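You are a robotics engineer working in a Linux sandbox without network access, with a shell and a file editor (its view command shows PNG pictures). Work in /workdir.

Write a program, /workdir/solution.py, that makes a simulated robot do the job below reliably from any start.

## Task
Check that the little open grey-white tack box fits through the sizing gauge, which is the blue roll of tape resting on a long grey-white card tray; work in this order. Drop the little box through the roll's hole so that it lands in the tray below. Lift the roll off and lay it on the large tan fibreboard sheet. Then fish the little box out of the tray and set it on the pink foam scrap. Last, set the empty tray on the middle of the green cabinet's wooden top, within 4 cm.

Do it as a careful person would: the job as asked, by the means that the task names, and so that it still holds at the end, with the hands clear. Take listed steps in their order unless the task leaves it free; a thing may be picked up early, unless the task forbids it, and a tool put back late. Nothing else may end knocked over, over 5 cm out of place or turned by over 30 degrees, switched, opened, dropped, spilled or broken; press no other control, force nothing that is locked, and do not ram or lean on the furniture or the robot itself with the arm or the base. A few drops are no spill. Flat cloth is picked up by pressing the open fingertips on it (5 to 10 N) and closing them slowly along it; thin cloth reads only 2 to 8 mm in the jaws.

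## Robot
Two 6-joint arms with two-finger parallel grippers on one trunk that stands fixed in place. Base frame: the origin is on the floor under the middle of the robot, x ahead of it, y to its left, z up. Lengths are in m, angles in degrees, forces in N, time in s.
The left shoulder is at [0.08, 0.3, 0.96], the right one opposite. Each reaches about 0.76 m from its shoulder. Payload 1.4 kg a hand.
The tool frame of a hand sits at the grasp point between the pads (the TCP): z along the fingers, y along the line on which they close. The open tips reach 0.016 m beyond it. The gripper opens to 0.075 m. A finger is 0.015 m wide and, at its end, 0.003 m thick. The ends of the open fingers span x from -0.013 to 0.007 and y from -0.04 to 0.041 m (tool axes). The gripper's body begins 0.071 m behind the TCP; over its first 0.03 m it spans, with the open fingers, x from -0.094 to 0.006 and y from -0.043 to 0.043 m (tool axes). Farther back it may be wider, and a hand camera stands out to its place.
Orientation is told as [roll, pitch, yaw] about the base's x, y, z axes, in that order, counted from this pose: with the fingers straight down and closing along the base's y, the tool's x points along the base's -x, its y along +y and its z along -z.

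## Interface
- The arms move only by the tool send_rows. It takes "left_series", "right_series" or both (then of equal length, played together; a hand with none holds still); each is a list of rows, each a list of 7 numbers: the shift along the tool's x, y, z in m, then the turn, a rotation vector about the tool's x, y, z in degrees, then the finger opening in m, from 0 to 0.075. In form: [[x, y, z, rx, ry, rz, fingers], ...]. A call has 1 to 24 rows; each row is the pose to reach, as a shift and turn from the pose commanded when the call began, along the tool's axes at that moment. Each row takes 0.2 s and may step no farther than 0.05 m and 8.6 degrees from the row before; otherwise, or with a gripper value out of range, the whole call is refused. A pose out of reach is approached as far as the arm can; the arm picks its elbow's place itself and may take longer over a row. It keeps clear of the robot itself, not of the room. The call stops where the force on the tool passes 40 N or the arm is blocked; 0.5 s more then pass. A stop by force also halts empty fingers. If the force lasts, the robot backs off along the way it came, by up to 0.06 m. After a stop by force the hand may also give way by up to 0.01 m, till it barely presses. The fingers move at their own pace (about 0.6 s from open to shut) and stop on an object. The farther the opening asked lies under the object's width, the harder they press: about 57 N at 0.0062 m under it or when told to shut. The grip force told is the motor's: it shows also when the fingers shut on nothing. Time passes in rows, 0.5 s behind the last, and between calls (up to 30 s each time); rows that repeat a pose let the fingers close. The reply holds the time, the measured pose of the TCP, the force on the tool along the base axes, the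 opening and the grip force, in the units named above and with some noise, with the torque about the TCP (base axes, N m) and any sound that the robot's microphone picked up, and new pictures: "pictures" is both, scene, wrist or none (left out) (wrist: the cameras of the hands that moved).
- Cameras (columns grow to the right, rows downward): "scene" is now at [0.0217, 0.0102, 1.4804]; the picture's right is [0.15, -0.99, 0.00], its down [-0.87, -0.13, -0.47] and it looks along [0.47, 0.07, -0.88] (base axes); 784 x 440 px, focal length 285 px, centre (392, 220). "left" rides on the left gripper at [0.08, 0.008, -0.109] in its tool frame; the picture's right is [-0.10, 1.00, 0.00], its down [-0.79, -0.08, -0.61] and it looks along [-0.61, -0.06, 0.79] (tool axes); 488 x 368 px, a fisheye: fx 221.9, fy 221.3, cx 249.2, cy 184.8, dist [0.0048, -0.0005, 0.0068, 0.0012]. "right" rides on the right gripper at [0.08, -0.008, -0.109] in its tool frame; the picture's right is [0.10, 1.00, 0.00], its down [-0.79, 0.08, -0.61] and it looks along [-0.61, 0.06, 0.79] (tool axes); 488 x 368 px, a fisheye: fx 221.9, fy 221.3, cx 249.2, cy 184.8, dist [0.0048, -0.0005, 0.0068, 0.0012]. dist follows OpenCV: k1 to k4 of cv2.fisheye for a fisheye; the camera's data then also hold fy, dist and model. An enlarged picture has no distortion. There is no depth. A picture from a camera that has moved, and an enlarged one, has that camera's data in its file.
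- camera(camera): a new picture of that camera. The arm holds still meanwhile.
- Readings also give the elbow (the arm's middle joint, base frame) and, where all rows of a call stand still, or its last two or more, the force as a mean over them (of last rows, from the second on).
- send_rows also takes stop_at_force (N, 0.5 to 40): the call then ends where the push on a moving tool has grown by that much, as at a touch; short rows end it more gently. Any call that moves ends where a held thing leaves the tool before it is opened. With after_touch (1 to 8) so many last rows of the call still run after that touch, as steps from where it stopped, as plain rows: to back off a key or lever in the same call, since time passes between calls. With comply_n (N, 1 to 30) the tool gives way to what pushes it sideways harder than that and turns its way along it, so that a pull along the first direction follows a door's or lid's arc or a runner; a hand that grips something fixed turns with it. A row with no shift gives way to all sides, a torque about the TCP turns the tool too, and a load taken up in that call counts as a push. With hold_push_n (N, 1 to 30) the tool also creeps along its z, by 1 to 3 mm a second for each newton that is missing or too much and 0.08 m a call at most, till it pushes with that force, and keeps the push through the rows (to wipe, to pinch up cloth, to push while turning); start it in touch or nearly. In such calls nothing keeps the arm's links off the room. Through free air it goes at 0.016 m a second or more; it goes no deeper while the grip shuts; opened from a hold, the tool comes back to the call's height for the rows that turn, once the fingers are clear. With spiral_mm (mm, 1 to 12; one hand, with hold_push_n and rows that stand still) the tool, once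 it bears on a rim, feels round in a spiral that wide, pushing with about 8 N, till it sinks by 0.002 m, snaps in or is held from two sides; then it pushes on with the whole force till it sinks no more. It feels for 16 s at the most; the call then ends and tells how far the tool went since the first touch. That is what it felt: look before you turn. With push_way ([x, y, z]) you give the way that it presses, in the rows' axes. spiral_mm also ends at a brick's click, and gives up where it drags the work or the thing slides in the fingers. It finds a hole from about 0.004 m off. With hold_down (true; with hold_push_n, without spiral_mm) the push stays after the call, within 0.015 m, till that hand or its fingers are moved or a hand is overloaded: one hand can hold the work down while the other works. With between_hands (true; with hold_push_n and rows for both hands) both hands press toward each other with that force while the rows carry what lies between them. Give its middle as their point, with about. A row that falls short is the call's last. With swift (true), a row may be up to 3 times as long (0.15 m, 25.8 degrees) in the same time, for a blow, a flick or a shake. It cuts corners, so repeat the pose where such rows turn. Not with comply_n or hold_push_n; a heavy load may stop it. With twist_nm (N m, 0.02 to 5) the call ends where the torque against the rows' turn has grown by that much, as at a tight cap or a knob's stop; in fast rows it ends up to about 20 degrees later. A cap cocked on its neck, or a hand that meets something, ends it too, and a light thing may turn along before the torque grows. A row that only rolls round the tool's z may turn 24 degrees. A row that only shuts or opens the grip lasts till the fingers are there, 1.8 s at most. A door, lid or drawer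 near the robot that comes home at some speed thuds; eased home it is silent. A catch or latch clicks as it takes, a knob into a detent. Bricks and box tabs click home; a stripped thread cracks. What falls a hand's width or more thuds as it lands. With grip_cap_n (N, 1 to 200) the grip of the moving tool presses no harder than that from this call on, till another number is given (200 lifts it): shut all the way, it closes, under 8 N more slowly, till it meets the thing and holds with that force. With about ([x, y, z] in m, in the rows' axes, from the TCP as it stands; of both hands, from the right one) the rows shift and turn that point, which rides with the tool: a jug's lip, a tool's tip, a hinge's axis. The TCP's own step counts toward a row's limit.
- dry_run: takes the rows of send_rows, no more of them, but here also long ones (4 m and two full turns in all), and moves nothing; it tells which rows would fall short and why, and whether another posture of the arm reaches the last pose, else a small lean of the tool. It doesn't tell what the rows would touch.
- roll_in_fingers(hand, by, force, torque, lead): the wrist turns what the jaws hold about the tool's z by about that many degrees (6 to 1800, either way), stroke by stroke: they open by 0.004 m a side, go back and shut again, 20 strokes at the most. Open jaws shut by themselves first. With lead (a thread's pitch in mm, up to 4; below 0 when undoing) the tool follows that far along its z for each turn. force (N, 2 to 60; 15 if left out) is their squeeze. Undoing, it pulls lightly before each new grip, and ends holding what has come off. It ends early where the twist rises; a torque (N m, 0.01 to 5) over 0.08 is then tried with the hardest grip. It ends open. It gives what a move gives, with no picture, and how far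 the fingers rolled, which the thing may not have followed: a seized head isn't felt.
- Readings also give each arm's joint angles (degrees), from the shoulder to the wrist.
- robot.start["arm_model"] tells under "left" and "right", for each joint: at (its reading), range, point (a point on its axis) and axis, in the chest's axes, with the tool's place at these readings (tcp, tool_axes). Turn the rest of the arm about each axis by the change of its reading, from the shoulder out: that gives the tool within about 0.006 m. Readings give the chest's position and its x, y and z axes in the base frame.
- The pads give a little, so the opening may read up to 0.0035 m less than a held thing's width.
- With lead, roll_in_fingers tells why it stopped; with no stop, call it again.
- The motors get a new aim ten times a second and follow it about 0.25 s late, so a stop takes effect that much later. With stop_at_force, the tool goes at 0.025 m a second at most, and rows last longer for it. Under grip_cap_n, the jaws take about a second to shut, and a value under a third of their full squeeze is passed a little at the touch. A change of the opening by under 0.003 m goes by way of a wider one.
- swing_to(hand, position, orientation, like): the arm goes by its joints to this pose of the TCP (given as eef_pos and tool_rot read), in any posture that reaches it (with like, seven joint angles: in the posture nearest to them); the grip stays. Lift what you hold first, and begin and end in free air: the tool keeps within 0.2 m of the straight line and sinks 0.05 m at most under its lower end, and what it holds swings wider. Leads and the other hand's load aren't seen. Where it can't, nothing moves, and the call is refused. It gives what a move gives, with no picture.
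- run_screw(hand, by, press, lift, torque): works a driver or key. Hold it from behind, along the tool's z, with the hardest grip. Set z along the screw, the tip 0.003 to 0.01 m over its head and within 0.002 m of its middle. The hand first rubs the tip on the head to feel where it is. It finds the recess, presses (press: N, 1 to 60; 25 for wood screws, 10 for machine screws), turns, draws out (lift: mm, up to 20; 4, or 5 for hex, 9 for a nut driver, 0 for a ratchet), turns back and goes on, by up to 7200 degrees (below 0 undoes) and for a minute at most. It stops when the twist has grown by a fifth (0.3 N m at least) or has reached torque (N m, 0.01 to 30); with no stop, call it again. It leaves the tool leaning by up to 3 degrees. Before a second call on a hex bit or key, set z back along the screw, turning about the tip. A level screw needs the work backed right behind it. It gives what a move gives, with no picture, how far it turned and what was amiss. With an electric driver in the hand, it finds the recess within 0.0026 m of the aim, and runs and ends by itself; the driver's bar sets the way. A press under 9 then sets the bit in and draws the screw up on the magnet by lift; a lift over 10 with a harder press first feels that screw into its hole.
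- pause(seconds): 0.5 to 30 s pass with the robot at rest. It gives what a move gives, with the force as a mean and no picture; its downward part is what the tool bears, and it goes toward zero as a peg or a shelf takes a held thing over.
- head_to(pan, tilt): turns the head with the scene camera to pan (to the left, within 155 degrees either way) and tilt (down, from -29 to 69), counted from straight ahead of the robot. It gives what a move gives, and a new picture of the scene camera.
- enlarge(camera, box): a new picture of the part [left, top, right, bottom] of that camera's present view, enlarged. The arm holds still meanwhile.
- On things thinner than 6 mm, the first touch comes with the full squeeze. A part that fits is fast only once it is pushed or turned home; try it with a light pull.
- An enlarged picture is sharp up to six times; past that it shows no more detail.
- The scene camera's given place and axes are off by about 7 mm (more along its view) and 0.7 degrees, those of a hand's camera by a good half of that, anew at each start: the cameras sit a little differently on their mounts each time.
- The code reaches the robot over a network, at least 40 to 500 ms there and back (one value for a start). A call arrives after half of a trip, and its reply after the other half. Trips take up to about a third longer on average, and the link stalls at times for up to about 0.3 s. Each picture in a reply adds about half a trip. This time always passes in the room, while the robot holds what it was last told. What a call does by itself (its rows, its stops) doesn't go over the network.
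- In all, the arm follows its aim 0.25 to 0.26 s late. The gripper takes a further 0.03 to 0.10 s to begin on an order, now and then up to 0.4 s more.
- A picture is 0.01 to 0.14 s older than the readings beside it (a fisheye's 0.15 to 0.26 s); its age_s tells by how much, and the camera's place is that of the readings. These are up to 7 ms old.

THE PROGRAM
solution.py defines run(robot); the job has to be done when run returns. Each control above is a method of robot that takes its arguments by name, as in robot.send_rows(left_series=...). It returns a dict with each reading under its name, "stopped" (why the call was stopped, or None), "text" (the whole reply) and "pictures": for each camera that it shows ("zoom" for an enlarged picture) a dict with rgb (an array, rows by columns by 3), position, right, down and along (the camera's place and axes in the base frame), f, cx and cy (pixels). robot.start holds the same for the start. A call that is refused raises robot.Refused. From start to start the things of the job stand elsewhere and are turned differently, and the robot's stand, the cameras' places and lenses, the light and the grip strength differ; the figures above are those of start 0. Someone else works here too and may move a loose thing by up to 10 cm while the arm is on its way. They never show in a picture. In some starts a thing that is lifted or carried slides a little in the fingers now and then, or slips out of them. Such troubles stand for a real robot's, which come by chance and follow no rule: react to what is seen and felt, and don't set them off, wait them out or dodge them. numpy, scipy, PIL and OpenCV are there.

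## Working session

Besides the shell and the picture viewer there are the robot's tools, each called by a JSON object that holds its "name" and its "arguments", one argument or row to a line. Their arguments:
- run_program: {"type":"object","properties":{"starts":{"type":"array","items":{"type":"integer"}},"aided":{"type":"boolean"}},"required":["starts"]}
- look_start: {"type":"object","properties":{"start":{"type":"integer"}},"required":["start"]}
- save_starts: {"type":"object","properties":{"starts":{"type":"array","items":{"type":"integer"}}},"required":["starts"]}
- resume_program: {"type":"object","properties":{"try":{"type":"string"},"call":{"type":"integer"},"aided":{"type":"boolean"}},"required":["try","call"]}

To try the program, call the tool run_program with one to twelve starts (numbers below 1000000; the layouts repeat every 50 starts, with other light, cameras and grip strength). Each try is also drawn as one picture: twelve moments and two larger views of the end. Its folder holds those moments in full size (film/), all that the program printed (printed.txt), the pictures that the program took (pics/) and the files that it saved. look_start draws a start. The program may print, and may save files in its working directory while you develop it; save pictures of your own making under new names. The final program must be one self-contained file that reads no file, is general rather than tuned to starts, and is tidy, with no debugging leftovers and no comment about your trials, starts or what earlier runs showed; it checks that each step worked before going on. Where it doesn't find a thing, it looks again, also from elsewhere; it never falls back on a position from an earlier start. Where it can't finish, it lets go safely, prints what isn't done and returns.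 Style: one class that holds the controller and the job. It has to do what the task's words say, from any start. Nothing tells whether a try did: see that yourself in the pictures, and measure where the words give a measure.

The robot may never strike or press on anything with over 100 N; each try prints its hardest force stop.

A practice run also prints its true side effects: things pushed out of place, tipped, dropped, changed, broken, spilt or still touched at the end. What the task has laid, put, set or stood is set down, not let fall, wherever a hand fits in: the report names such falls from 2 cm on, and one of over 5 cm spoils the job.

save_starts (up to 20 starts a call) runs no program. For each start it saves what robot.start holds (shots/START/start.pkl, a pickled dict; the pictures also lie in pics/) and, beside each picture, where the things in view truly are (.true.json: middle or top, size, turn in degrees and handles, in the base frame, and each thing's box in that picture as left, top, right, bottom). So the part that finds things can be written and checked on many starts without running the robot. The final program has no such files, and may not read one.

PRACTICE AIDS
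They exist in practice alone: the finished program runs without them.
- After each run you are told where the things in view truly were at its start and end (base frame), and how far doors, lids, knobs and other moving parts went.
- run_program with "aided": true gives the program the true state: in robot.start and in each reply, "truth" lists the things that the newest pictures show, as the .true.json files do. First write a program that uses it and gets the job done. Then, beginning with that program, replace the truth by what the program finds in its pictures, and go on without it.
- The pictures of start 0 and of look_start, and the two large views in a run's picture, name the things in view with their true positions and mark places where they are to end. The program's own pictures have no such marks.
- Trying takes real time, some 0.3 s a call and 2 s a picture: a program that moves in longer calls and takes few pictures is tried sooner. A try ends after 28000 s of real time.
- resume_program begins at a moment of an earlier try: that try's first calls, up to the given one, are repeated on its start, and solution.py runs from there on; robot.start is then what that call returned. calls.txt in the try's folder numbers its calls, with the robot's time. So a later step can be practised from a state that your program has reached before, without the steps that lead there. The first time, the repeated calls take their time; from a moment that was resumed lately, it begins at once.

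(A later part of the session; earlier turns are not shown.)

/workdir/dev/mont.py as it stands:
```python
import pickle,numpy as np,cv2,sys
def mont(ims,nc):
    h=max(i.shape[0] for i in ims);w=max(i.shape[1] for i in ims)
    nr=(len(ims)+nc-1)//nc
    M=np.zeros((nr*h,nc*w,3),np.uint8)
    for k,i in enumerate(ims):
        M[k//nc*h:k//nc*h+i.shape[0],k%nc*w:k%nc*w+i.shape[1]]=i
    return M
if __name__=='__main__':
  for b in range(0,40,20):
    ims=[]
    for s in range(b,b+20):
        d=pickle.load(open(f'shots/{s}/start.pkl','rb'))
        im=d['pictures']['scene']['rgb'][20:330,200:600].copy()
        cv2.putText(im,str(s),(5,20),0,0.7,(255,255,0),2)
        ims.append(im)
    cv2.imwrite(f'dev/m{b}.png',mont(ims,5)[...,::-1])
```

```bash
cd /workdir; cat dev/main.py | sed -n 960,1400p; cat dev/tail.py
```

```text
            points = np.array([[*self.things["roll"][:2, 3], self.height("roll") - depth] for depth in depths])
            return points, (depths[0] - depths) * 80, np.zeros(MAP_SHAPE)
        if goal in SIDE:
            points = self.floor_plan[::12, ::12].reshape(-1, 3) - UP * FLAT
            points = points[self.on_map(top, points) > self.radius(name) + 0.03]
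            for other in SOLIDS:
                if other != name and other in self.things:
                    distance = self.solid_distance(other, local_points(self.things[other], points), hollow=False)
                    points = points[distance > self.radius(name) + 0.02]
            reach = {hand: np.linalg.norm((points - self.shoulder(hand))[:, :2], axis=1) for hand in SIDE}
            cost = ((reach[goal] - 0.45) / 0.06) ** 2 + (np.maximum(np.maximum(*reach.values()) - 0.55, 0) / 0.06) ** 2
            cost += self.on_map(cover, points)
            best = np.argsort(cost)[:40]
            return points[best], cost[best], cover
        middle = self.things[goal][:3, 3]
        step = 0.012 if goal == "sheet" else 0.008
        offsets = np.array([[x, y, 0] for x, y in itertools.product(np.arange(-6, 7) * step, repeat=2)])
        distance = np.linalg.norm(offsets, axis=1)
        if goal == "top":
            points, allowed = middle * [1, 1, 0] + UP * TOP_Z + offsets, distance < 0.026
        else:
            points = middle + offsets
            allowed = self.on_map(self.depth_map(goal), points) > min(self.hold_margin(name, goal) + 0.006,
                                                                      0.7 * self.depth_map(goal).max())
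            allowed &= self.on_map(top, points) > 0.5 * self.radius(name)
            cover += 4.0 * (np.linalg.norm(self.floor_plan - self.things["top"][:3, 3], axis=2) < 0.075)
        return points[allowed], (distance[allowed] / (2 * step)) ** 2, cover

    def placement(self, hand, name, seat, opening, goal, spots, limit=np.inf, near=None):
        """The cheapest tool pose that puts a thing, held as seat tells, at a goal: cost and pose, or None."""
        points, point_cost, cover = spots
        headings = np.arange(-150.0, 151.0, 5.0 if goal == "roll" else 10.0)
        sideways = np.degrees(np.arcsin(seat[1, 2])) if abs(seat[1, 2]) < 0.4 else 0.0
        tilt_rotations = turn("x", sideways) @ turn("y", -TILTS) @ DOWN
        leans = np.degrees(np.arccos(np.clip((tilt_rotations @ seat[:3, :3])[:, 2, 2], -1, 1)))
        lean_cost = self.lean_cost(name, goal, leans)
        usable = np.isfinite(lean_cost)
        if not usable.any() or not len(points):
            return None
        rotations = (turn("z", headings)[:, None] @ tilt_rotations[usable]).reshape(-1, 3, 3)
        turned = rotations @ seat[:3, :3]
        cost = np.tile(lean_cost[usable], len(headings))
        if goal == "roll":
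            cost += (1 - (turned[:, :, 0] @ self.things["tray"][:3, 0]) ** 2) ** 0.7 * 8
        if near is not None:
            cost += np.linalg.norm(twist(rotations @ near[:3, :3].T), axis=1) / 30
        cost = cost[:, None] + point_cost
        which, where = np.nonzero(cost < limit)
        if not len(which):
            return None
        drop = -(turned[:, 2] @ self.shell[name].T).min(1)
        fingers = rotations[:, 2] @ (TIP - seat[:3, 3]) - 0.007 * np.abs(rotations[:, 2, 0])
        frames = pose(points[where] + UP * np.maximum(drop, -fingers)[which, None], turned[which])
        tools = frames @ np.linalg.inv(seat)
        cost = cost[which, where] + self.reach_cost(hand, tools, 0.025 if goal == "roll" else 0.012, name)
        order = np.argsort(cost)
        best = None
        footprint = np.vstack([self.shell[name][::8] * share for share in (1.0, 0.6)])
        for first in range(0, len(order), 150):
            batch = order[first:first + 150]
            batch = batch[cost[batch] < limit]
            if not len(batch):
                break
            room = self.clearance(tools[batch], opening, seat, name) - (0.0 if goal == "roll" else 0.008)
            total = (cost[batch] + self.room_cost(room)
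                     + self.on_map(cover, carry_points(frames[batch], footprint)).mean(1))
            if total.min() < limit:
                limit = total.min()
                best = (limit, tools[batch[total.argmin()]])
        return best

    @staticmethod
    def lean_cost(name, goal, leans):
        """The cost of letting a thing go at these angles from upright."""
        most = 14 if goal == "roll" else 36 if name == "box" else 22
        cost = np.where(leans < most, (leans / (5 if goal == "roll" else 9)) ** 2, np.inf)
        if name == "box" and goal in SIDE and leans.min() > most:
            return np.where(np.abs(leans - 90) < 16, 4 + ((leans - 90) / 9) ** 2, np.inf)
        return cost

    def plan(self, name, goal):
        """The best grasp for taking a thing to a goal, with that goal; a free spot if it cannot go there at once."""
        grasps = self.grasps(name)
        helper = min(SIDE, key=lambda hand: np.linalg.norm(self.things[goal][:3, 3] - self.shoulder(hand)))
        for aim in (goal, helper):
            spots = self.spots(name, aim)
            best, limit = None, 25.0
            for cost, hand, tool, opening, width in grasps[:400]:
                if cost >= limit:
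                    break
                seat = np.linalg.inv(tool) @ self.things[name]
                result = self.placement(hand, name, seat, self.release_gap(width), aim, spots, limit - cost)
                if result:
                    best, limit = (hand, tool, opening, width, aim), cost + result[0]
            if best:
                return best
        return None

    @staticmethod
    def release_gap(width):
        return width + (0.009 if width > 0.03 else 0.016)

    # -------------------------------------------------------------- manipulation

    def pick(self, name, hand, tool, opening, width):
        """Take a thing by a planned grasp and lift it clear.  True if it is in the fingers."""
        clear = self.free_level(name) - (tool @ pose(TIP))[2, 3]
        above = lambda height: self.within_reach(hand, shifted(tool, UP * (clear + height)))
        landmark = "tray" if name == "box" and self.box_in_tray() else name
        self.gap[hand] = opening if hand in self.mount else 0.06
        if not self.travel(hand, above(0.045)):
            return False
        if hand not in self.mount:
            self.calibrate_camera(hand)
        if not self.look_at(hand, landmark):
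            return False
        self.gap[hand] = opening
        for _ in range(3):
            if not self.approach(hand, above(0.014), (0.002, 0.006), 1):
                return False
            before = self.hand_pose(hand)
            if not self.look_at(hand, landmark):
                return False
            if np.linalg.norm((self.hand_pose(hand) - before)[:2, 3]) < 0.004:
                break
        if not (self.approach(hand, above(0.008), (0.0015, 0.005))
                and self.approach(hand, tool, (0.003, 0.0025), 2, stop_at_force=20)):
            return False
        gap = self.grip(hand, 0.0, grip_cap_n=40 if name == "roll" else 25)
        if not self.holding(hand, width) or gap > width + 0.006:
            self.grip(hand, opening)
            return False
        self.held = (hand, name, np.linalg.inv(tool) @ self.things[name])
        if not (self.rise(hand, clear + 0.018) and self.holding(hand, width)):
            return False
        self.look_in_hand(hand)
        return True

    def holding(self, hand, width):
        return self.reading[hand + "_finger_gap"] > max(0.0008, width - 0.01)

    def place(self, name, hand, width, goal):
        """Carry the held thing to its goal, line it up there by sight, and let it go."""
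        opening = self.release_gap(width)
        sunk = lambda tool: (self.height("roll") - carry_points(tool @ self.held[2], self.shell[name])[:, 2].min()
                             if goal == "roll" else 0.0)
        heights = [0.03, 0.012] if goal == "roll" else [0.025]
        tool = None
        for _ in range(7):
            result = self.placement(hand, name, self.held[2], opening, goal, self.spots(name, goal), near=tool)
            if result is None:
                return False
            tool = result[1]
            if not heights:
                break
            hover = self.within_reach(hand, shifted(tool, UP * (sunk(tool) + heights[0])))
            far = np.linalg.norm((hover - self.hand_pose(hand))[:2, 3]) > 0.025
            if not (self.travel(hand, hover) if far else self.approach(hand, hover, (0.002, 0.006), 1)):
                return False
            if not self.holding(hand, width):
                return False
            self.look_in_hand(hand)
            if goal not in ("roll", *FLATS) or self.look_at(hand, goal):
                heights.pop(0)
            elif not self.find_again(hand, goal):
                return False
        else:
            return False
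        hover = self.within_reach(hand, shifted(tool, UP * (sunk(tool) + 0.009)))
        if not self.approach(hand, hover, (0.0015 if goal == "roll" else 0.004, 0.005)):
            return False
        if goal == "roll":
            if not self.approach(hand, tool, (0.003, 0.005), 1, stop_at_force=20):
                return False
            self.box_dropped = True
        else:
            self.lower(hand, tool)
        self.let_go(hand, opening)
        return True

    def lower(self, hand, tool):
        """Sink a little past the pose at which the held thing should stand, so that it surely does."""
        self.approach(hand, shifted(tool, -0.003 * UP), (0.006, 0.004), 1, stop_at_force=15)

    def let_go(self, hand, opening):
        self.held = None
        self.grip(hand, opening)
        self.rise(hand, 0.04)

    def give_up(self, hand, name, width):
        """After a failed move, stand whatever is still held on a free spot and open the fingers."""
        if self.held and self.holding(hand, width):
            opening = self.release_gap(width)
            for goal in (hand, *SIDE):
                result = self.placement(hand, name, self.held[2], opening, goal, self.spots(name, goal))
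                if result and self.travel(hand, self.within_reach(hand, shifted(result[1], 0.02 * UP))):
                    self.lower(hand, result[1])
                    break
        if self.held:
            self.let_go(hand, self.release_gap(width))

    def transfer(self, name, goal):
        """One attempt to take a thing to its goal.  False if no way to do so is in reach."""
        plan = self.plan(name, goal)
        if plan is None:
            return False
        hand, tool, opening, width, aim = plan
        if not (self.pick(name, hand, tool, opening, width) and self.place(name, hand, width, aim)):
            self.give_up(hand, name, width)
        return True

    # ----------------------------------------------------------------------- job

    def box_in_tray(self):
        if "box" not in self.things:
            return self.box_dropped
        x, y, z = local_points(self.things["tray"], self.things["box"][None, :3, 3])[0]
        return abs(x) < SIZE["tray"][0] / 2 - 0.008 and abs(y) < SIZE["tray"][1] / 2 - 0.008 and z < 0.014

    def hold_margin(self, name, goal):
        """How far inside a flat thing the middle of what stands on it has to be."""
        return 0.03 if name == "roll" else 0.005

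    def stands_on(self, name, goal):
        """Whether a thing stands level on its goal."""
        frame = self.things[name]
        upright = abs(frame[2, 2]) if name == "roll" else frame[2, 2]
        if upright < 0.98 or self.height(name) > TOP_Z + SIZE[name][2] + 0.01:
            return False
        if goal == "top":
            return np.linalg.norm((frame - self.things["top"])[:2, 3]) < 0.03
        if name == "box" and self.box_in_tray():
            return False
        return self.on_map(self.depth_map(goal), frame[:3, 3]) > self.hold_margin(name, goal)

    def do_step(self, name, goal):
        """Survey, act and survey again until a step is seen to be done."""
        hidden = ("box",) if self.box_dropped and name == "roll" else ()
        for _ in range(8):
            needed = {"top", "roll", "tray", "box", name, goal} - set(hidden)
            if not needed <= set(self.things) and not self.survey(needed):
                return False
            if self.box_in_tray() if goal == "roll" else self.stands_on(name, goal):
                return True
            if not self.transfer(name, goal):
                return False
            hidden = ("box",) if self.box_dropped and "roll" in (name, goal) else ()
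            self.survey({"top", "roll", "tray", "box", goal} - set(hidden))
            if goal == "roll" and self.box_in_tray():
                return True
            self.box_dropped &= goal != "roll"
        return False

    def work(self):
        steps = [("box", "roll", "drop the box through the roll into the tray"),
                 ("roll", "sheet", "lay the roll on the fibreboard sheet"),
                 ("box", "foam", "set the box on the foam scrap"),
                 ("tray", "top", "set the tray on the middle of the top")]
        for index, (name, goal, _) in enumerate(steps + steps[1:]):
            if not self.do_step(name, goal):
                left = steps[index:] if index < len(steps) else [steps[index - len(steps) + 1]]
                print("Not done: " + "; ".join(words for _, _, words in left) + ".")
                return
        print("Done: the box passed the gauge, and roll, box and tray are in their places.")


def run(robot):
    Gauger(robot).work()


# ---- dev harness
import pickle, time, traceback
LOG=open('log.txt','w',buffering=1)
def log(*a): print(*a,file=LOG)
NAMES={'small tack box':'box','white card tray':'tray','tan fibreboard sheet':'sheet','pink foam offcut':'foam','green cabinet worktop':'top','masking tape':'roll'}
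class Spy:
    def __init__(s, robot): s.r=robot; s.start=robot.start; s.Refused=robot.Refused; s.n=0; s.calls=[]; s.truth={}
    def __getattr__(s, k):
        f=getattr(s.r,k)
        def g(**kw):
            r=f(**kw); s.n+=1
            s.calls.append((s.n,k,kw,{a:b for a,b in r.items() if a!='pictures'}))
            if r.get('pictures'): s.truth={NAMES[t['name']]:t for t in r.get('truth',[]) if t['name'] in NAMES}
            if r.get('stopped'): log(f'[{s.n}] STOP', r['stopped'])
            snd=[l for l in r['text'].split('\n') if 'sound' in l or 'hear' in l]
            if snd: log(f'[{s.n}]',snd)
            return r
        return g
def _f(T): return 'None' if T is None else '(%.3f %.3f %.3f y%.0f t%.0f)'%(*T[:3,3],np.degrees(np.arctan2(T[1,0],T[0,0])),np.degrees(np.arccos(np.clip(T[2,2],-1,1))))
def _t(T): return '(%.3f %.3f %.3f h%.0f s%.0f t%.0f)'%(*T[:3,3],*(Rotation.from_matrix(T[:3,:3]@DOWN).as_euler('ZXY',degrees=True)*[1,1,-1]))
def _v(v,k=1e3): return '['+' '.join('%.1f'%(x*k) for x in v)+']'
class Dev(Gauger):
    k=0;fits=[]
    def p(s,*a): log(f'[{s.robot.n}]',*a)
    def err(s,name):
        t=s.robot.truth.get(name)
        if not t or name not in s.things or 'centre' not in t: return ''
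        return 'ERR'+_v(s.things[name][:3,3]-t['centre'])+'t%d'%t.get('tilt',0)
    def fit(s,name,picture,guess,*a,**kw):
        T,q=super().fit(name,picture,guess,*a,**kw)
        s.lastq=q
        s.fits.append(dict(n=s.robot.n,name=name,picture=picture,guess=guess,a=a,kw=kw,T=T,q=q,things=dict(s.things),outline=dict(s.outline)))
        return T,q
    qs=[]
    def refine(s,name,picture,frame,prior,*a):
        T,q=super().refine(name,picture,frame,prior,*a);s.qs.append(q)
        if len(a)==2 and frame is prior: s.fits.append(dict(n=s.robot.n,name=name,picture=picture,guess=prior,a=('hand',),kw={},T=T,q=q,things=dict(s.things),outline=dict(s.outline)))
        return T,q
    def survey(s,needed):
        r=super().survey(needed); s.p('survey',r,' '.join(k+_f(v)+(s.err(k) if k in SOLIDS else '') for k,v in s.things.items())); return r
    def plan(s,name,goal):
        t=time.time();r=super().plan(name,goal); s.p('plan',name,goal,r and (r[0],_t(r[1]),round(float(r[2]),3),float(r[3]),r[4]),'%.1fs'%(time.time()-t)); return r
    def calibrate_camera(s,hand):
        super().calibrate_camera(hand); s.p('  mount',hand,_v(s.mount.get(hand,np.full(3,np.nan))))
    def look_at(s,hand,name,*a,**kw):
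        A=s.hand_pose(hand);r=super().look_at(hand,name,*a,**kw);B=s.hand_pose(hand)
        s.p('  look',name,r,'q%.2f'%s.lastq,_v((B-A)[:3,3]),_v(twist(B[:3,:3]@A[:3,:3].T),1),'bias',_v(s.bias[hand][0]),_v(twist(s.bias[hand][1]),1),s.err(s.held[1]) if s.held else ''); return r
    def look_in_hand(s,hand,*a,**kw):
        A=s.held[2];r=super().look_in_hand(hand,*a,**kw);B=s.held[2]
        s.p('  inhand',B is not A,'q%.2f'%max(s.qs[-5:]),_v((B-A)[:3,3]),_v(twist(B[:3,:3]@A[:3,:3].T),1),'gap',s.reading[hand+'_finger_gap'],s.err(s.held[1])); return r
    def find_again(s,hand,name):
        r=super().find_again(hand,name); s.p('  find_again',name,r,_f(s.things[name])); print('FIND AGAIN',s.robot.n,name,r); return r
    def approach(s,hand,tool,*a,**kw):
        n=s.robot.n;r=super().approach(hand,tool,*a,**kw)
        s.p('    appr',r,_t(tool),'miss',_v((s.hand_pose(hand)-tool)[:3,3]),'calls',s.robot.n-n,'F',_v(s.reading[hand+'_force'],1)); return r
    def grip(s,hand,gap,**kw):
        r=super().grip(hand,gap,**kw); s.p('  grip',round(gap,3),r,s.reading[hand+'_grip_force']); return r
    def let_go(s,hand,*a):
        if 'truth' in s.robot.start:
            s.robot.camera(camera=hand); t=s.robot.truth.get(s.held[1]); s.p('  letgo',s.held[1],s.err(s.held[1]),t and (t['centre'],t['foot_top_z'],t['yaw']))
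        return super().let_go(hand,*a)
    def give_up(s,*a):
        s.p('GIVE UP',a[:2]);print('GIVE UP',s.robot.n,a[:2]); return super().give_up(*a)
def run(robot):
    d=Dev(Spy(robot));t=time.time()
    try:
        d.work()
        #EXTRA
    except Exception: traceback.print_exc(file=__import__('sys').stdout)
    pickle.dump(d.fits,open('fits.pkl','wb'));pickle.dump(d.robot.calls,open('calls.pkl','wb'))
```

```bash
cd /workdir; python dev/rep.py 010 220; ls runs/010_start55 runs/010_start55/film
```

```text
010_start6 box>roll:r t42 w36 | box>roll:r t42 w36 | roll>sheet:l t38 w16 | box>foam:r t42 w2 | tray>top:l t34 w3
   [17] look box False q0.36 [0.0 0.0 0.0] [0.0 0.0 0.0] bias [0.0 0.0 0.0] [0.0 0.0 0.0] 
   [17] GIVE UP ('right', 'box')
   [136] STOP stopped in row 2 (right hand): the force on the tool changed by as much as was asked; the commanded pose now lies on the row's line, as far along as the tool got
   [137] appr False (0.681 -0.062 0.893 h20 s0 t50) miss [-1.9 -0.9 3.4] calls 2 F [8.0 3.3 -0.3]
010_start52 box>roll:r t18 w36 | roll>sheet:r t22 w16 | box>foam:r t34 w50 | tray>top:r t30 w3
   [49] letgo box ERR[-12.8 -3.5 0.9]t3 ([0.484, -0.059, 0.912], [0.903, 0.922], -135.0)
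   [125] appr True (0.641 -0.201 0.890 h30 s-0 t38) miss [5.2 0.3 6.9] calls 4 F [6.1 0.1 4.8]
010_start53 box>roll:r t26 w36 | roll>sheet:r t26 w16 | box>foam:r t38 w50 | tray>top:r t30 w3
   [48] letgo box ERR[-8.1 3.3 -0.1]t2 ([0.547, -0.122, 0.913], [0.904, 0.922], -136.0)
010_start54 box>roll:r t30 w36 | roll>sheet:r t26 w16 | box>foam:r t34 w2 | tray>top:l t30 w3
   [16] look box True q0.88 [2.8 -17.9 -8.6] [-2.3 4.7 0.6] bias [6.7 16.9 8.6] [-0.5 -5.2 -0.6] 
   [178] appr True (0.581 0.067 0.895 h10 s-12 t30) miss [3.9 -2.5 3.6] calls 4 F [5.6 -3.4 2.4]
010_start55 box>roll:r t26 w36 | box>roll:r t22 w36 | roll>sheet:l t26 w16 | box>foam:r t26 w36 | box>foam:r t22 w36
   [16] look box True q0.52 [10.1 -23.8 -19.3] [-5.0 4.1 1.5] bias [0.2 25.9 19.3] [2.9 -5.8 -1.5] 
   [21] look box False q0.56 [0.0 0.0 0.0] [0.0 0.0 0.0] bias [0.2 25.9 19.3] [2.9 -5.8 -1.5] 
   [21] GIVE UP ('right', 'box')
   [31] look box True q0.93 [-22.5 15.6 16.9] [4.2 -5.3 -1.1] bias [9.5 0.2 2.4] [2.6 0.9 -0.3] 
   [59] letgo box ERR[-6.2 -3.0 0.4]t2 ([0.502, -0.007, 0.909], [0.9, 0.917], -135.0)
   [71] look roll True q0.78 [-3.9 -12.6 11.7] [-3.3 -6.7 -0.0] bias [-3.1 12.8 -11.7] [-0.6 7.5 0.0] 
   [132] look foam False q0.39 [0.0 0.0 0.0] [0.0 0.0 0.0] bias [9.1 3.2 1.3] [0.4 -1.0 -0.7]
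   [133] find_again foam False (0.564 -0.190 0.872 y0 t0)
   [133] GIVE UP ('right', 'box')
   [139] appr False (0.313 0.064 0.888 h80 s0 t26) miss [1.6 4.9 15.0] calls 4 F [-1.5 0.3 11.8]
   [140] letgo box ERR[-2.9 -2.6 -0.7]t3 ([0.321, 0.076, 0.891], [0.881, 0.9], -102.0)
   [151] survey True roll(0.419 0.167 0.884 y-0 t0)ERR[-5.6 -3.8 0.5]t0 tray(0.326 0.068 0.885 y78 t0)ERR[-4.8 -4.3 -1.0]t1 box(0.313 0.068 0.886 y77 t9)ERR[-5.8 -4.8 2.8]t1 
   [170] inhand True q0.51 [0.4 -0.2 1.7] [-2.0 -0.6 -0.1] gap 0.0384 ERR[-5.0 -5.2 1.3]t2
   [174] look foam True q0.56 [1.8 3.4 8.7] [-0.8 -1.1 0.1] bias [7.0 -1.8 -4.7] [1.8 -0.8 -0.7]
010_start57 box>roll:l t46 w50 | roll>sheet:l t46 w16 | box>right:l t42 w2 | box>foam:r t46 w36 | tray>top:l t46 w3
   [104] appr True (0.625 0.049 0.926 h-50 s-0 t42) miss [-2.3 0.2 -25.2] calls 4 F [14.3 -4.1 0.7]
   [224] inhand True q0.74 [6.6 -0.3 2.0] [0.2 19.1 0.3] gap 0.0023 ERR[2.2 6.3 -6.0]t5
   [237] STOP stopped in row 2 (left hand): the force on the tool changed by as much as was asked; the commanded pose now lies on the row's line, as far along as the tool got
   [238] appr False (0.688 0.064 0.907 h-30 s11 t50) miss [-1.5 0.5 -3.9] calls 2 F [9.5 -3.9 0.5]
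010_start58 box>roll:r t34 w36 | roll>sheet:l t38 w16 | box>foam:r t34 w2 | tray>top:l t30 w3
   [52] letgo box ERR[2.8 -2.8 -0.1]t2 ([0.538, -0.028, 0.911], [0.902, 0.92], 45.0)
010_start60 box>roll:r t34 w36 | box>roll:r t34 w36 | roll>sheet:l t42 w16 | box>foam:r t42 w2 | tray>top:r t38 w3
   [20] look box False q0.44 [0.0 0.0 0.0] [0.0 0.0 0.0] bias [7.2 10.7 7.1] [-2.3 -1.6 -1.5] 
   [20] GIVE UP ('right', 'box')
   [48] inhand True q0.72 [2.6 -0.5 4.6] [1.1 -7.1 -0.3] gap 0.0338 ERR[1.2 -1.9 -3.0]t8
   [54] appr True (0.558 -0.064 0.964 h45 s1 t30) miss [-2.3 0.4 -14.9] calls 5 F [8.9 4.9 2.1]
   [68] appr True (0.558 -0.065 0.933 h40 s3 t30) miss [1.7 0.8 13.4] calls 4 F [-8.2 -3.2 -2.5]
010_start61 box>roll:r t38 w36 | box>roll:r t38 w36 | roll>sheet:l t26 w16 | box>foam:r t34 w2 | tray>top:l t34 w3
   [19] look box False q0.35 [0.0 0.0 0.0] [0.0 0.0 0.0] bias [-7.0 3.9 2.1] [-2.0 -1.1 -0.1] 
   [19] GIVE UP ('right', 'box')
   [60] letgo box ERR[6.6 7.0 0.4]t2 ([0.516, 0.049, 0.91], [0.901, 0.919], 45.0)
010_start62 box>roll:r t22 w36 | roll>sheet:r t30 w16 | box>foam:r t38 w50 | tray>top:l t34 w3
010_start63 box>roll:r t22 w36 | box>roll:r t22 w36 | roll>sheet:r t22 w16 | box>foam:r t30 w50 | tray>top:r t30 w3
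   [19] look box False q0.48 [0.0 0.0 0.0] [0.0 0.0 0.0] bias [-3.6 -1.1 0.0] [1.8 -0.7 1.3] 
   [19] GIVE UP ('right', 'box')
   [46] inhand True q0.86 [2.5 -0.5 6.9] [0.5 -3.4 0.4] gap 0.0343 ERR[7.0 2.2 -1.7]t3
   [60] letgo box ERR[0.9 8.2 -0.3]t1 ([0.506, -0.08, 0.913], [0.904, 0.921], -134.0)
010_start64 box>roll:r t34 w36 | roll>sheet:r t30 w16 | box>foam:r t34 w2 | tray>top:r t38 w3
   [47] appr True (0.567 -0.067 0.924 h45 s0 t34) miss [-0.9 0.5 -8.4] calls 4 F [0.8 -0.2 -2.1]
   [48] letgo box ERR[6.8 -2.3 0.7]t3 ([0.557, -0.064, 0.902], [0.893, 0.912], -136.0)
   [122] STOP stopped in row 2 (right hand): the force on the tool changed by as much as was asked; the commanded pose now lies on the row's line, as far along as the tool got
   [123] appr False (0.658 -0.163 0.895 h10 s1 t38) miss [0.7 0.7 3.8] calls 2 F [2.6 0.8 0.6]
runs/010_start55:
calls.pkl
calls.txt
film
film.png
fits.pkl
log.txt
pics
printed.txt
solution.py

runs/010_start55/film:
00_0s.png
01_19s.png
02_38s.png
03_61s.png
04_83s.png
05_99s.png
06_124s.png
07_147s.png
08_186s.png
09_232s.png
10_251s.png
11_275s.png
```

```bash
cd /workdir; dev/lg 010_start55 85 240 300
```

```text
[85]     appr True (0.494 0.039 0.923 h-0 s0 t26) miss [0.5 -0.2 2.5] calls 6 F [-4.0 1.3 -2.2]
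[87]   grip 0.0 0.016 38.7
[91]   inhand True q0.77 [-1.9 1.1 2.5] [0.4 -0.7 -0.2] gap 0.016 ERR[-3.2 -4.5 2.9]t2
[94]   inhand True q0.79 [1.1 -0.3 -0.7] [0.1 0.5 -0.1] gap 0.016 ERR[-5.7 -11.0 1.8]t1
[95]   look sheet True q0.86 [-1.2 5.3 -1.3] [0.5 -0.1 5.0] bias [-1.3 9.2 -7.3] [-1.9 7.4 -5.0] ERR[-4.1 -2.6 0.3]t1
[97]     appr True (0.384 0.196 0.906 h40 s1 t26) miss [-2.2 1.3 0.9] calls 2 F [-0.2 -1.2 0.1]
[99]     appr True (0.384 0.196 0.894 h40 s1 t26) miss [-0.9 0.6 2.7] calls 2 F [0.8 -0.1 0.8]
[100]   letgo roll ERR[-4.4 -3.5 -0.9]t1 ([0.421, 0.167, 0.885], [0.871, 0.899], -95.0)
[102]   grip 0.033 0.0326 0.0
[111] survey True roll(0.415 0.163 0.884 y-0 t0)ERR[-5.6 -3.8 0.5]t0 tray(0.497 -0.010 0.885 y46 t0)ERR[-4.8 -2.8 0.0]t0 box(0.489 -0.002 0.882 y44 t0)ERR[-5.0 -2.6 0.0]t0 sheet(0.418 0.162 0.872 y0 t0) foam(0.564 -0.190 0.872 y0 t0)
[111] plan box foam ('right', '(0.486 -0.005 0.894 h44 s0 t26)', 0.066, 0.036, 'foam') 0.2s
[114]   look tray True q0.85 [0.8 0.4 -0.7] [-0.8 1.2 -0.0] bias [9.0 4.0 1.2] [0.2 -0.8 -0.6] 
[118]     appr True (0.486 -0.005 0.928 h44 s0 t26) miss [-0.5 -0.5 -3.8] calls 4 F [-1.1 -0.3 -2.1]
[119]   look tray True q0.83 [-0.5 0.6 -0.1] [-0.2 0.1 0.1] bias [9.1 3.2 1.3] [0.4 -1.0 -0.7] 
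[121]     appr True (0.486 -0.005 0.922 h44 s0 t26) miss [0.1 0.1 -2.0] calls 2 F [6.4 4.8 1.7]
[123]     appr True (0.486 -0.005 0.894 h44 s0 t26) miss [-0.1 -0.3 0.2] calls 2 F [5.8 4.0 1.2]
[125]   grip 0.0 0.0374 22.4
[128]   inhand True q0.73 [2.0 -1.1 -1.9] [-0.2 0.8 0.5] gap 0.0374 ERR[-6.5 -3.9 0.4]t1
[131]   inhand True q0.79 [-1.9 -1.5 2.8] [1.2 -0.8 0.6] gap 0.0374 ERR[-5.0 -6.0 -2.2]t1
[132]   look foam False q0.39 [0.0 0.0 0.0] [0.0 0.0 0.0] bias [9.1 3.2 1.3] [0.4 -1.0 -0.7] ERR[-5.0 -6.0 -2.2]t1
[133]   find_again foam False (0.564 -0.190 0.872 y0 t0)
[133] GIVE UP ('right', 'box')
[139]     appr False (0.313 0.064 0.888 h80 s0 t26) miss [1.6 4.9 15.0] calls 4 F [-1.5 0.3 11.8]
[140]   letgo box ERR[-2.9 -2.6 -0.7]t3 ([0.321, 0.076, 0.891], [0.881, 0.9], -102.0)
[142]   grip 0.045 0.0456 0.1
[151] survey True roll(0.419 0.167 0.884 y-0 t0)ERR[-5.6 -3.8 0.5]t0 tray(0.326 0.068 0.885 y78 t0)ERR[-4.8 -4.3 -1.0]t1 box(0.313 0.068 0.886 y77 t9)ERR[-5.8 -4.8 2.8]t1 sheet(0.420 0.166 0.872 y0 t0) foam(0.564 -0.190 0.872 y0 t0)
[151] plan box foam ('right', '(0.310 0.065 0.898 h78 s-9 t22)', 0.066, 0.036, 'foam') 0.2s
[154]   look tray True q0.75 [-1.6 1.1 -2.9] [-0.6 0.2 -0.0] bias [9.0 1.2 4.1] [0.6 -1.7 -0.7] 
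[158]     appr True (0.310 0.065 0.929 h78 s-9 t22) miss [1.2 1.4 5.3] calls 4 F [-0.3 -0.1 0.2]
[159]   look tray True q0.82 [-0.4 -0.3 0.1] [-0.1 -0.2 -0.0] bias [9.5 1.1 4.0] [0.8 -1.7 -0.6] 
[163]     appr True (0.310 0.065 0.923 h78 s-9 t22) miss [0.0 -0.6 -0.9] calls 4 F [0.7 1.9 0.4]
[165]     appr True (0.310 0.065 0.898 h78 s-9 t22) miss [1.1 0.1 2.0] calls 2 F [0.4 -0.2 1.2]
[167]   grip 0.0 0.0388 23.4
[170]   inhand True q0.51 [0.4 -0.2 1.7] [-2.0 -0.6 -0.1] gap 0.0384 ERR[-5.0 -5.2 1.3]t2
[173]   inhand True q0.72 [-1.7 -1.5 4.6] [-2.1 -1.7 2.5] gap 0.0384 ERR[-5.0 -2.8 -6.2]t9
[174]   look foam True q0.56 [1.8 3.4 8.7] [-0.8 -1.1 0.1] bias [7.0 -1.8 -4.7] [1.8 -0.8 -0.7] ERR[-2.8 0.4 2.6]t9
[182]     appr True (0.555 -0.188 0.907 h10 s-5 t26) miss [4.4 1.3 4.2] calls 8 F [5.9 1.7 3.8]
[184]     appr False (0.555 -0.188 0.895 h10 s-5 t26) miss [3.9 1.0 14.7] calls 2 F [4.4 1.3 5.5]
[185]   letgo box ERR[-3.4 1.2 2.0]t5 ([0.573, -0.19, 0.892], [0.882, 0.902], -170.0)
[187]   grip 0.045 0.0456 0.1
[216] survey False roll(0.419 0.167 0.884 y-0 t0)ERR[-5.6 -3.7 0.5]t0 tray(0.572 -0.207 0.885 y11 t0)ERR[-2.4 -1.6 -2.0]t0 box(0.547 -0.187 0.908 y10 t0)ERR[-24.5 7.0 24.0]t0 sheet(0.422 0.166 0.872 y0 t0)
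[239] survey False roll(0.419 0.167 0.884 y-0 t0)ERR[-6.1 -3.7 0.5]t0 tray(0.571 -0.206 0.885 y11 t0)ERR[-2.9 -1.5 -2.0]t0 box(0.546 -0.187 0.908 y10 t0)ERR[-24.9 7.0 24.0]t0 sheet(0.420 0.166 0.872 y0 t0)
```

```bash
cd /workdir; for s in 6 55 60 61 63; do echo == $s; grep -a survey runs/010_start$s/log.txt | head -2 | sed 's/ERR\[[^]]*\]t[0-9]*//g' | cut -c1-260; done; echo; grep -ah "grip 0.0 " runs/01*/log.txt runs/009*/log.txt | awk '{print $4}' | sort -n | tr '\n' ' '; echo; sed -n 1,25p runs/010_start60/log.txt | cut -c1-200
```

```text
== 6
[13] survey True top(0.678 0.117 0.850 y135 t0) roll(0.570 0.011 0.912 y-0 t0) tray(0.569 0.011 0.885 y45 t0) box(0.518 -0.091 0.878 y147 t0) sheet(0.390 0.094 0.872 y0 t0) foam(0.699 -0.080 0.872 y0 t0)
[25] survey True top(0.678 0.117 0.850 y135 t0) roll(0.570 0.011 0.912 y-0 t0) tray(0.569 0.011 0.885 y45 t0) box(0.604 -0.120 0.878 y151 t0) sheet(0.390 0.094 0.872 y0 t0) foam(0.699 -0.079 0.872 y0 t0)
== 55
[12] survey True top(0.602 0.039 0.850 y135 t0) roll(0.497 -0.009 0.912 y-0 t0) tray(0.496 -0.009 0.885 y46 t0) box(0.408 -0.143 0.878 y62 t0) sheet(0.417 0.163 0.872 y0 t0) foam(0.564 -0.190 0.872 y0 t0)
[28] survey True top(0.602 0.039 0.850 y135 t0) roll(0.497 -0.009 0.912 y-0 t0) tray(0.496 -0.009 0.885 y46 t0) box(0.407 -0.082 0.878 y63 t0) sheet(0.417 0.163 0.872 y0 t0) foam(0.564 -0.190 0.872 y0 t0)
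== 60
[13] survey True top(0.606 0.042 0.850 y135 t0) roll(0.558 -0.064 0.912 y-0 t0) tray(0.558 -0.064 0.885 y45 t0) box(0.415 -0.033 0.878 y161 t0) sheet(0.447 0.202 0.872 y0 t0) foam(0.672 -0.122 0.872 y0 t0)
[28] survey True top(0.606 0.042 0.850 y135 t0) roll(0.558 -0.064 0.912 y-0 t0) tray(0.557 -0.064 0.885 y45 t0) box(0.475 -0.025 0.878 y-15 t0) sheet(0.447 0.202 0.872 y0 t0) foam(0.673 -0.122 0.872 y0 t0)
== 61
[12] survey True top(0.652 0.083 0.850 y135 t0) roll(0.523 0.056 0.912 y-0 t0) tray(0.523 0.057 0.885 y45 t0) box(0.404 -0.046 0.878 y64 t0) sheet(0.489 0.220 0.872 y0 t0) foam(0.584 -0.130 0.872 y0 t0)
[26] survey True top(0.652 0.083 0.850 y135 t0) roll(0.523 0.056 0.912 y-0 t0) tray(0.523 0.057 0.885 y45 t0) box(0.394 0.045 0.878 y72 t0) sheet(0.489 0.220 0.872 y0 t0) foam(0.585 -0.130 0.872 y0 t0)
== 63
[12] survey True top(0.608 -0.021 0.850 y135 t0) roll(0.506 -0.072 0.912 y-0 t0) tray(0.505 -0.072 0.885 y45 t0) box(0.316 -0.064 0.878 y59 t0) sheet(0.418 0.090 0.872 y0 t0) foam(0.514 -0.194 0.872 y0 t0)
[26] survey True top(0.608 -0.021 0.850 y135 t0) roll(0.506 -0.072 0.912 y-0 t0) tray(0.505 -0.072 0.885 y45 t0) box(0.306 0.000 0.878 y68 t0) sheet(0.418 0.090 0.872 y0 t0) foam(0.515 -0.193 0.872 y0 t0)

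0.0 0.0 0.0 0.0 0.0 0.0 0.0 0.0 0.0 0.0 0.0 0.0 0.0 0.0 0.0 0.0 0.0 0.0 0.0 0.0 0.0 0.0 0.0 0.0 0.0019 0.0019 0.002 0.002 0.0022 0.0022 0.0022 0.0022 0.0022 0.0022 0.0022 0.0022 0.0022 0.0023 0.0023 0.0023 0.0023 0.0023 0.0023 0.0023 0.0023 0.0024 0.0024 0.0024 0.0024 0.016 0.0165 0.0167 0.0167 0.017 0.017 0.0173 0.0175 0.0175 0.0175 0.0177 0.0177 0.018 0.018 0.0184 0.0185 0.0186 0.0187 0.0187 0.0187 0.0187 0.0188 0.0189 0.0189 0.0192 0.034 0.034 0.0342 0.0343 0.0344 0.0345 0.0346 0.0346 0.0347 0.0347 0.0347 0.0347 0.0347 0.0347 0.0347 0.0347 0.0348 0.0348 0.0374 0.0388 0.0472 0.0475 0.0479 0.0482 0.0483 0.0483 0.0483 0.0484 0.0485 
[13] survey True top(0.606 0.042 0.850 y135 t0) roll(0.558 -0.064 0.912 y-0 t0)ERR[-0.9 -0.4 0.5]t0 tray(0.558 -0.064 0.885 y45 t0)ERR[-1.5 -0.3 0.0]t0 box(0.415 -0.033 0.878 y161 t0)ERR[-1.0 0.8 0.0]
[13] plan box roll ('right', '(0.417 -0.034 0.890 h-19 s0 t34)', 0.066, 0.036, 'roll') 0.1s
[16]   mount right [0.0 -0.1 -2.9]
[17]   look box True q0.90 [0.6 -12.9 -7.1] [0.9 2.7 1.5] bias [7.2 10.7 7.1] [-2.3 -1.6 -1.5] 
[19]     appr True (0.417 -0.034 0.913 h-19 s0 t34) miss [0.7 -1.1 5.8] calls 2 F [0.2 -0.4 1.3]
[20]   look box False q0.44 [0.0 0.0 0.0] [0.0 0.0 0.0] bias [7.2 10.7 7.1] [-2.3 -1.6 -1.5] 
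[20] GIVE UP ('right', 'box')
[28] survey True top(0.606 0.042 0.850 y135 t0) roll(0.558 -0.064 0.912 y-0 t0)ERR[-0.9 -0.4 0.5]t0 tray(0.557 -0.064 0.885 y45 t0)ERR[-1.7 -0.1 0.0]t0 box(0.475 -0.025 0.878 y-15 t0)ERR[-1.0 0.1 0.0]
[28] plan box roll ('right', '(0.477 -0.025 0.890 h-15 s0 t34)', 0.066, 0.036, 'roll') 0.1s
[31]   look box True q0.89 [0.8 0.8 -0.7] [-1.6 1.3 0.1] bias [6.1 10.5 7.9] [-1.8 -3.6 -1.6] 
[35]     appr True (0.477 -0.025 0.913 h-15 s0 t34) miss [-0.3 -1.1 -5.0] calls 4 F [-1.1 0.4 -2.3]
[36]   look box True q0.88 [-0.8 1.1 -0.1] [-0.3 0.1 0.0] bias [6.1 9.2 7.9] [-1.6 -3.9 -1.6] 
[38]     appr True (0.477 -0.025 0.907 h-15 s0 t34) miss [0.7 -0.2 -1.1] calls 2 F [4.0 5.2 0.6]
[40]     appr True (0.477 -0.025 0.890 h-15 s0 t34) miss [-0.3 -0.6 0.7] calls 2 F [2.8 4.2 0.6]
[42]   grip 0.0 0.0346 21.1
[45]   inhand True q0.84 [-2.0 0.1 2.1] [0.4 -0.6 0.3] gap 0.0346 ERR[1.4 -0.3 -0.7]t1
[48]   inhand True q0.72 [2.6 -0.5 4.6] [1.1 -7.1 -0.3] gap 0.0338 ERR[1.2 -1.9 -3.0]t8
[49]   look roll True q0.76 [-1.9 1.8 1.5] [1.2 -1.6 -0.0] bias [7.0 6.8 6.4] [-2.0 -1.9 -1.7] ERR[-1.2 1.3 -1.4]t8
[54]     appr True (0.558 -0.064 0.964 h45 s1 t30) miss [-2.3 0.4 -14.9] calls 5 F [8.9 4.9 2.1]
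[55]   inhand True q0.60 [-0.2 0.0 0.8] [1.1 -5.6 -1.4] gap 0.0338 ERR[1.8 2.2 0.2]t3
[56]   look roll True q0.75 [-2.3 -0.7 -0.8] [0.4 0.2 0.0] bias [9.4 6.3 7.3] [-2.4 -2.0 -1.7] ERR[-0.6 1.7 -0.6]t3
[64]     appr True (0.556 -0.066 0.964 h40 s3 t30) miss [1.9 0.4 7.1] calls 8 F [-5.6 -2.7 -0.8]
[68]     appr True (0.558 -0.065 0.933 h40 s3 t30) miss [1.7 0.8 13.4] calls 4 F [-8.2 -3.2 -2.5]
[69]   letgo box ERR[-2.9 2.4 -1.6]t5 ([0.563, -0.066, 0.93], [0.92, 0.941], -140.0)
[71]   grip 0.045 0.0446 0.0
```

```bash
cd /workdir; cat dev/rep.py; cat dev/show.py; cat dev/lg; ls dev; ls runs | tail -30; ls shots | wc -l
```

```text
import sys,re,glob,numpy as np
def vec(s): return np.array([float(x) for x in s.split()])
for d in sorted(glob.glob(f'/workdir/runs/{sys.argv[1]}*'),key=lambda p:int(p.split('start')[1].split('_')[0])):
    L=open(d+'/log.txt').read().split('\n');out=[];plans=[]
    for i,l in enumerate(L):
        l=re.sub(r' +',' ',l);V=[vec(x) for x in re.findall(r'\[([-\d. na]+ [-\d.na]+)\]',l)];q=re.search(r' q([\d.]+)',l);q=q and float(q[1]);f=False
        if ' plan ' in l:
            m=re.search(r"plan (\w+) (\w+) \('(\w)\w+', '\(.* h(\S+) s\S+ t(\S+)\)', (\S+), (\S+), '(\w+)'",l)
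            plans.append(f'{m[1]}>{m[8]}:{m[3]} t{m[5]} w{float(m[7])*1e3:.0f}' if m else l)
        elif ' look ' in l: f='False' in l or q<.6 or np.linalg.norm(V[0])>16 or np.linalg.norm(V[1])>5.5; l=l.split(' ERR')[0]
        elif ' inhand ' in l: f='False' in l or q<.55 or np.linalg.norm(V[0])>6 or np.linalg.norm(V[1])>7
        elif ' appr ' in l:
            nxt=next((x for x in L[i+1:] if 'letgo' not in x),'')
            f='False' in l or (' grip ' in nxt and (np.linalg.norm(V[0][:2])>4.5 or V[0][2]>(4 if 'grip 0.0 ' in nxt else 7) or V[0][2]<-6)) or abs(V[0][2])>11
        elif ' letgo ' in l:
            m=re.search(r't(\d+) .*\], \[([\d.]+), ',l);f=m is None or int(m[1])>8 or (.877<float(m[2])<.905) or float(m[2])>.924; 
        elif ' survey ' in l:
            E=[vec(x) for x in re.findall(r'ERR\[([^\]]*)\]',l)];f='False' in l or (len(E)>1 and np.ptp(np.array(E),axis=0).max()>6) or re.search(r't([3-9]|\d\d+)\b',l) is not None;l=re.sub(r'(top|sheet|foam)\([^)]*\) ?','',l)
        elif 'mount' in l: f='nan' in l
        elif ' grip ' in l: f=False
        else: f=bool(l)
        if f: out.append('   '+l[:int(sys.argv[2]) if len(sys.argv)>2 else 130])
    print(d.split('/')[-1],' | '.join(plans));print('\n'.join(out[:14])) if out else 0
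from main import *
import pickle,sys
from mont import mont
def overlay(g,name,T,c,size=440,guess=None,zoom=1.5):
    r=g.radius(name);centre=T[:3,3]
    d=np.linalg.norm(centre-c['position']);along=unit(centre-c['position']);right=unit(np.cross(c['down'],along))
    v=dict(position=c['position'],right=right,down=np.cross(along,right),along=along,f=size/2/(zoom*r)*d,cx=size/2,cy=size/2)
    grid=np.dstack(np.meshgrid(np.arange(size),np.arange(size)))
    px=project(c,c['position']+rays(v,grid));im=sample(c['rgb'],px)*in_picture(c,px)[...,None]
    im=np.ascontiguousarray(im[:,:,::-1]).astype(np.uint8)
    for F,col in ((guess,(0,255,255)),(T,(0,0,255))):
        if F is None: continue
        try: P,p,nm,K,sh=g.seen_edges(name,F,c,v)
        except Exception as e: continue
        for q in p: cv2.circle(im,(int(q[0]*4),int(q[1]*4)),5 if col[1]==0 else 3,col,-1,cv2.LINE_AA,2)
    return im
class R: pass
def blank():
    r=R();r.start=pickle.load(open('/workdir/shots/0/start.pkl','rb'));return Gauger(r)
if __name__=='__main__':
    # show.py rundir [n_from n_to] [names]
    F=pickle.load(open(sys.argv[1]+'/fits.pkl','rb'));a,b=(int(sys.argv[2]),int(sys.argv[3])) if len(sys.argv)>3 else (0,1e9)
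    names=sys.argv[4].split(',') if len(sys.argv)>4 else None
    g=blank();ims=[]
    for i,f in enumerate(F):
        if a<=f['n']<=b and (names is None or f['name'] in names) and f['name']!='top':
            g.things=f['things'];g.outline=f['outline']
            im=overlay(g,f['name'],f['T'],f['picture'],360,f['guess'] if 'tool' in f['picture'] else None,1.8)
            cv2.putText(im,f"#{i} [{f['n']}] {f['name']} q{f['q']:.2f}",(4,16),0,.55,(0,255,0),2);ims.append(im)
    print(len(ims));cv2.imwrite('/workdir/dev/a.png',mont(ims[:20],4 if len(ims)<=12 else 5))
#!/bin/bash
# lg run from to
awk -v a=$2 -v b=$3 '{n=$1; gsub(/[\[\]]/,"",n); if (n+0>=a && n+0<=b) print}' /workdir/runs/$1/log.txt | sed -e 's/top([^)]*) //' | cut -c1-${4:-200}
__pycache__
a.png
b.png
lay.py
lg
lib.py
m0.png
m20.png
main.py
main_v1.py
mk
mont.py
rep.py
show.py
summ.py
t1.py
t10.py
t2.py
t3.py
t4.py
t5.py
t6.py
t7.py
t8.py
t9.py
tail.py
vis.py
006_start21
006_start29
006_start34
007_start0
008_start1
008_start17
008_start21
008_start29
008_start38
008_start6
008_start7
008_start9
009_start25
009_start36
009_start38
009_start6
009_start7
009_start9
010_start52
010_start53
010_start54
010_start55
010_start57
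010_start58
010_start6
010_start60
010_start61
010_start62
010_start63
010_start64
40
```

```bash
cd /workdir; dev/lg 010_start57 94 135 200; cat > dev/calls.py <<'EOF'
import pickle,sys,numpy as np
C=pickle.load(open(f'/workdir/runs/{sys.argv[1]}/calls.pkl','rb'))
for n,k,kw,r in C:
    if int(sys.argv[2])<=n<=int(sys.argv[3]):
        h=[x for x in ('left','right') if x+'_series' in kw]
        if h: H=h[0]
        if k=='send_rows': 
            rows=np.array(kw[H+'_series']); s=f'{H} rows{len(rows)} last{np.round(rows[-1,:3]*1e3,1)} {np.round(rows[-1,3:6],1)}'
        else: s=''
        if 'time' in r and 'H' in dir() and H+'_eef_pos' in r: print(n,k,s,'pos',r[H+'_eef_pos'],'F',r[H+'_force'],'j',r[H+'_joint angles'])
        else: print(n,k)
EOF
python dev/calls.py 010_start57 96 112
```

```text
[97] survey True roll(0.562 0.246 0.884 y0 t0)ERR[-2.7 0.2 0.5]t0 tray(0.649 0.056 0.885 y45 t0)ERR[-3.1 1.2 0.0]t0 box(0.653 0.057 0.882 y40 t0)ERR[-3.0 0.5 0.0]t0 sheet(0.566 0.250 0.872 y0 t0) foam
[97] plan box foam ('left', '(0.630 0.047 0.895 h-50 s-0 t42)', 0.016, 0.0015, 'right') 0.2s
[100]   look tray True q0.80 [-4.2 5.8 -6.2] [-0.5 -1.3 0.6] bias [8.6 -4.8 9.3] [-2.4 -2.3 1.1] 
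[104]     appr True (0.625 0.049 0.926 h-50 s-0 t42) miss [-2.3 0.2 -25.2] calls 4 F [14.3 -4.1 0.7]
[105]   look tray True q0.85 [-0.5 -0.7 -0.8] [0.1 -0.3 0.5] bias [8.8 -4.0 10.1] [-2.6 -2.1 0.6] 
[114]     appr True (0.625 0.049 0.920 h-50 s-0 t42) miss [-0.7 -0.3 -5.4] calls 9 F [-4.3 0.9 -1.2]
[120]     appr True (0.630 0.047 0.895 h-50 s-0 t42) miss [1.9 -1.0 0.1] calls 6 F [8.6 -3.2 2.7]
[122]   grip 0.0 0.0023 22.0
[125]   inhand True q0.69 [3.2 -0.4 -0.3] [-0.0 2.4 -0.6] gap 0.0023 ERR[-5.0 3.2 -1.7]t1
[128]   inhand True q0.75 [0.3 0.0 -0.3] [0.1 -0.3 0.4] gap 0.0023 ERR[-6.6 0.8 -3.1]t3
[132]     appr True (0.448 0.072 0.902 h-20 s0 t42) miss [0.1 -0.3 0.5] calls 4 F [-0.4 0.3 1.7]
[134]     appr True (0.448 0.072 0.890 h-20 s0 t42) miss [1.1 -0.5 1.8] calls 2 F [0.7 0.3 2.3]
[135]   letgo box ERR[-6.7 0.4 -3.6]t3 ([0.468, 0.091, 0.881], [0.872, 0.889], 68.0)
96 enlarge
97 enlarge
98 send_rows left rows14 last[-271.1 -260.1  210.1] [ 28.9 -15.3  40.5] pos [0.6298, 0.0497, 0.9667] F [-10.8, 3.2, -1.4] j [19.8, 60.1, 0.0, 26.4, 50.3, 70.0, -19.7]
99 pause  pos [0.6296, 0.0494, 0.9649] F [-8.4, 3.0, -2.0] j [19.8, 60.4, 0.0, 26.2, 50.4, 70.0, -19.7]
100 enlarge
101 send_rows left rows3 last[14.3 -1.4 20.9] [ 0.9  1.3 -0. ] pos [0.6326, 0.0442, 0.946] F [1.4, -0.7, 2.9] j [20.2, 63.2, 0.0, 24.8, 49.8, 70.0, -19.7]
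102 pause  pos [0.6326, 0.0442, 0.9458] F [2.3, -0.4, 2.2] j [20.2, 63.2, 0.0, 24.8, 49.8, 70.0, -19.7]
103 send_rows left rows1 last[ 5.5 -2.5  6.6] [-0.  0. -0.] pos [0.6285, 0.0415, 0.9104] F [13.0, -4.1, 1.3] j [20.5, 63.7, 0.0, 30.5, 46.3, 70.0, -19.6]
104 pause  pos [0.6283, 0.0414, 0.91] F [14.3, -4.1, 0.7] j [20.5, 63.6, 0.0, 30.9, 46.1, 70.0, -19.6]
105 camera
106 send_rows left rows1 last[-0.9  1.3 -0.2] [0.5 0.1 0.2] pos [0.6309, 0.0413, 0.9293] F [-13.9, 4.7, -2.9] j [20.3, 62.7, 0.0, 29.0, 47.0, 69.5, -19.8]
107 pause  pos [0.6319, 0.0401, 0.934] F [-5.6, 2.9, -0.4] j [20.4, 62.7, 0.0, 28.4, 47.1, 69.5, -19.7]
108 pause  pos [0.632, 0.0401, 0.934] F [-5.7, 2.3, -0.6] j [20.4, 62.7, 0.0, 28.3, 47.1, 69.5, -19.7]
109 send_rows left rows1 last[3.3 0.5 1.2] [-0.  0. -0.] pos [0.6289, 0.0416, 0.9149] F [8.3, -4.0, 1.8] j [20.3, 63.4, 0.0, 30.4, 46.4, 69.5, -19.8]
110 pause  pos [0.6286, 0.0417, 0.9143] F [8.8, -3.0, 0.2] j [20.4, 63.2, 0.0, 30.9, 46.1, 69.5, -19.8]
111 send_rows left rows1 last[-2.   0.4 -1.6] [-0.  0. -0.] pos [0.6302, 0.042, 0.9228] F [-11.5, 2.5, -2.7] j [20.3, 62.8, 0.0, 30.2, 46.4, 69.5, -19.8]
112 pause  pos [0.6304, 0.0416, 0.9244] F [-4.8, 1.8, -2.3] j [20.3, 62.8, 0.0, 30.0, 46.4, 69.5, -19.8]
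```

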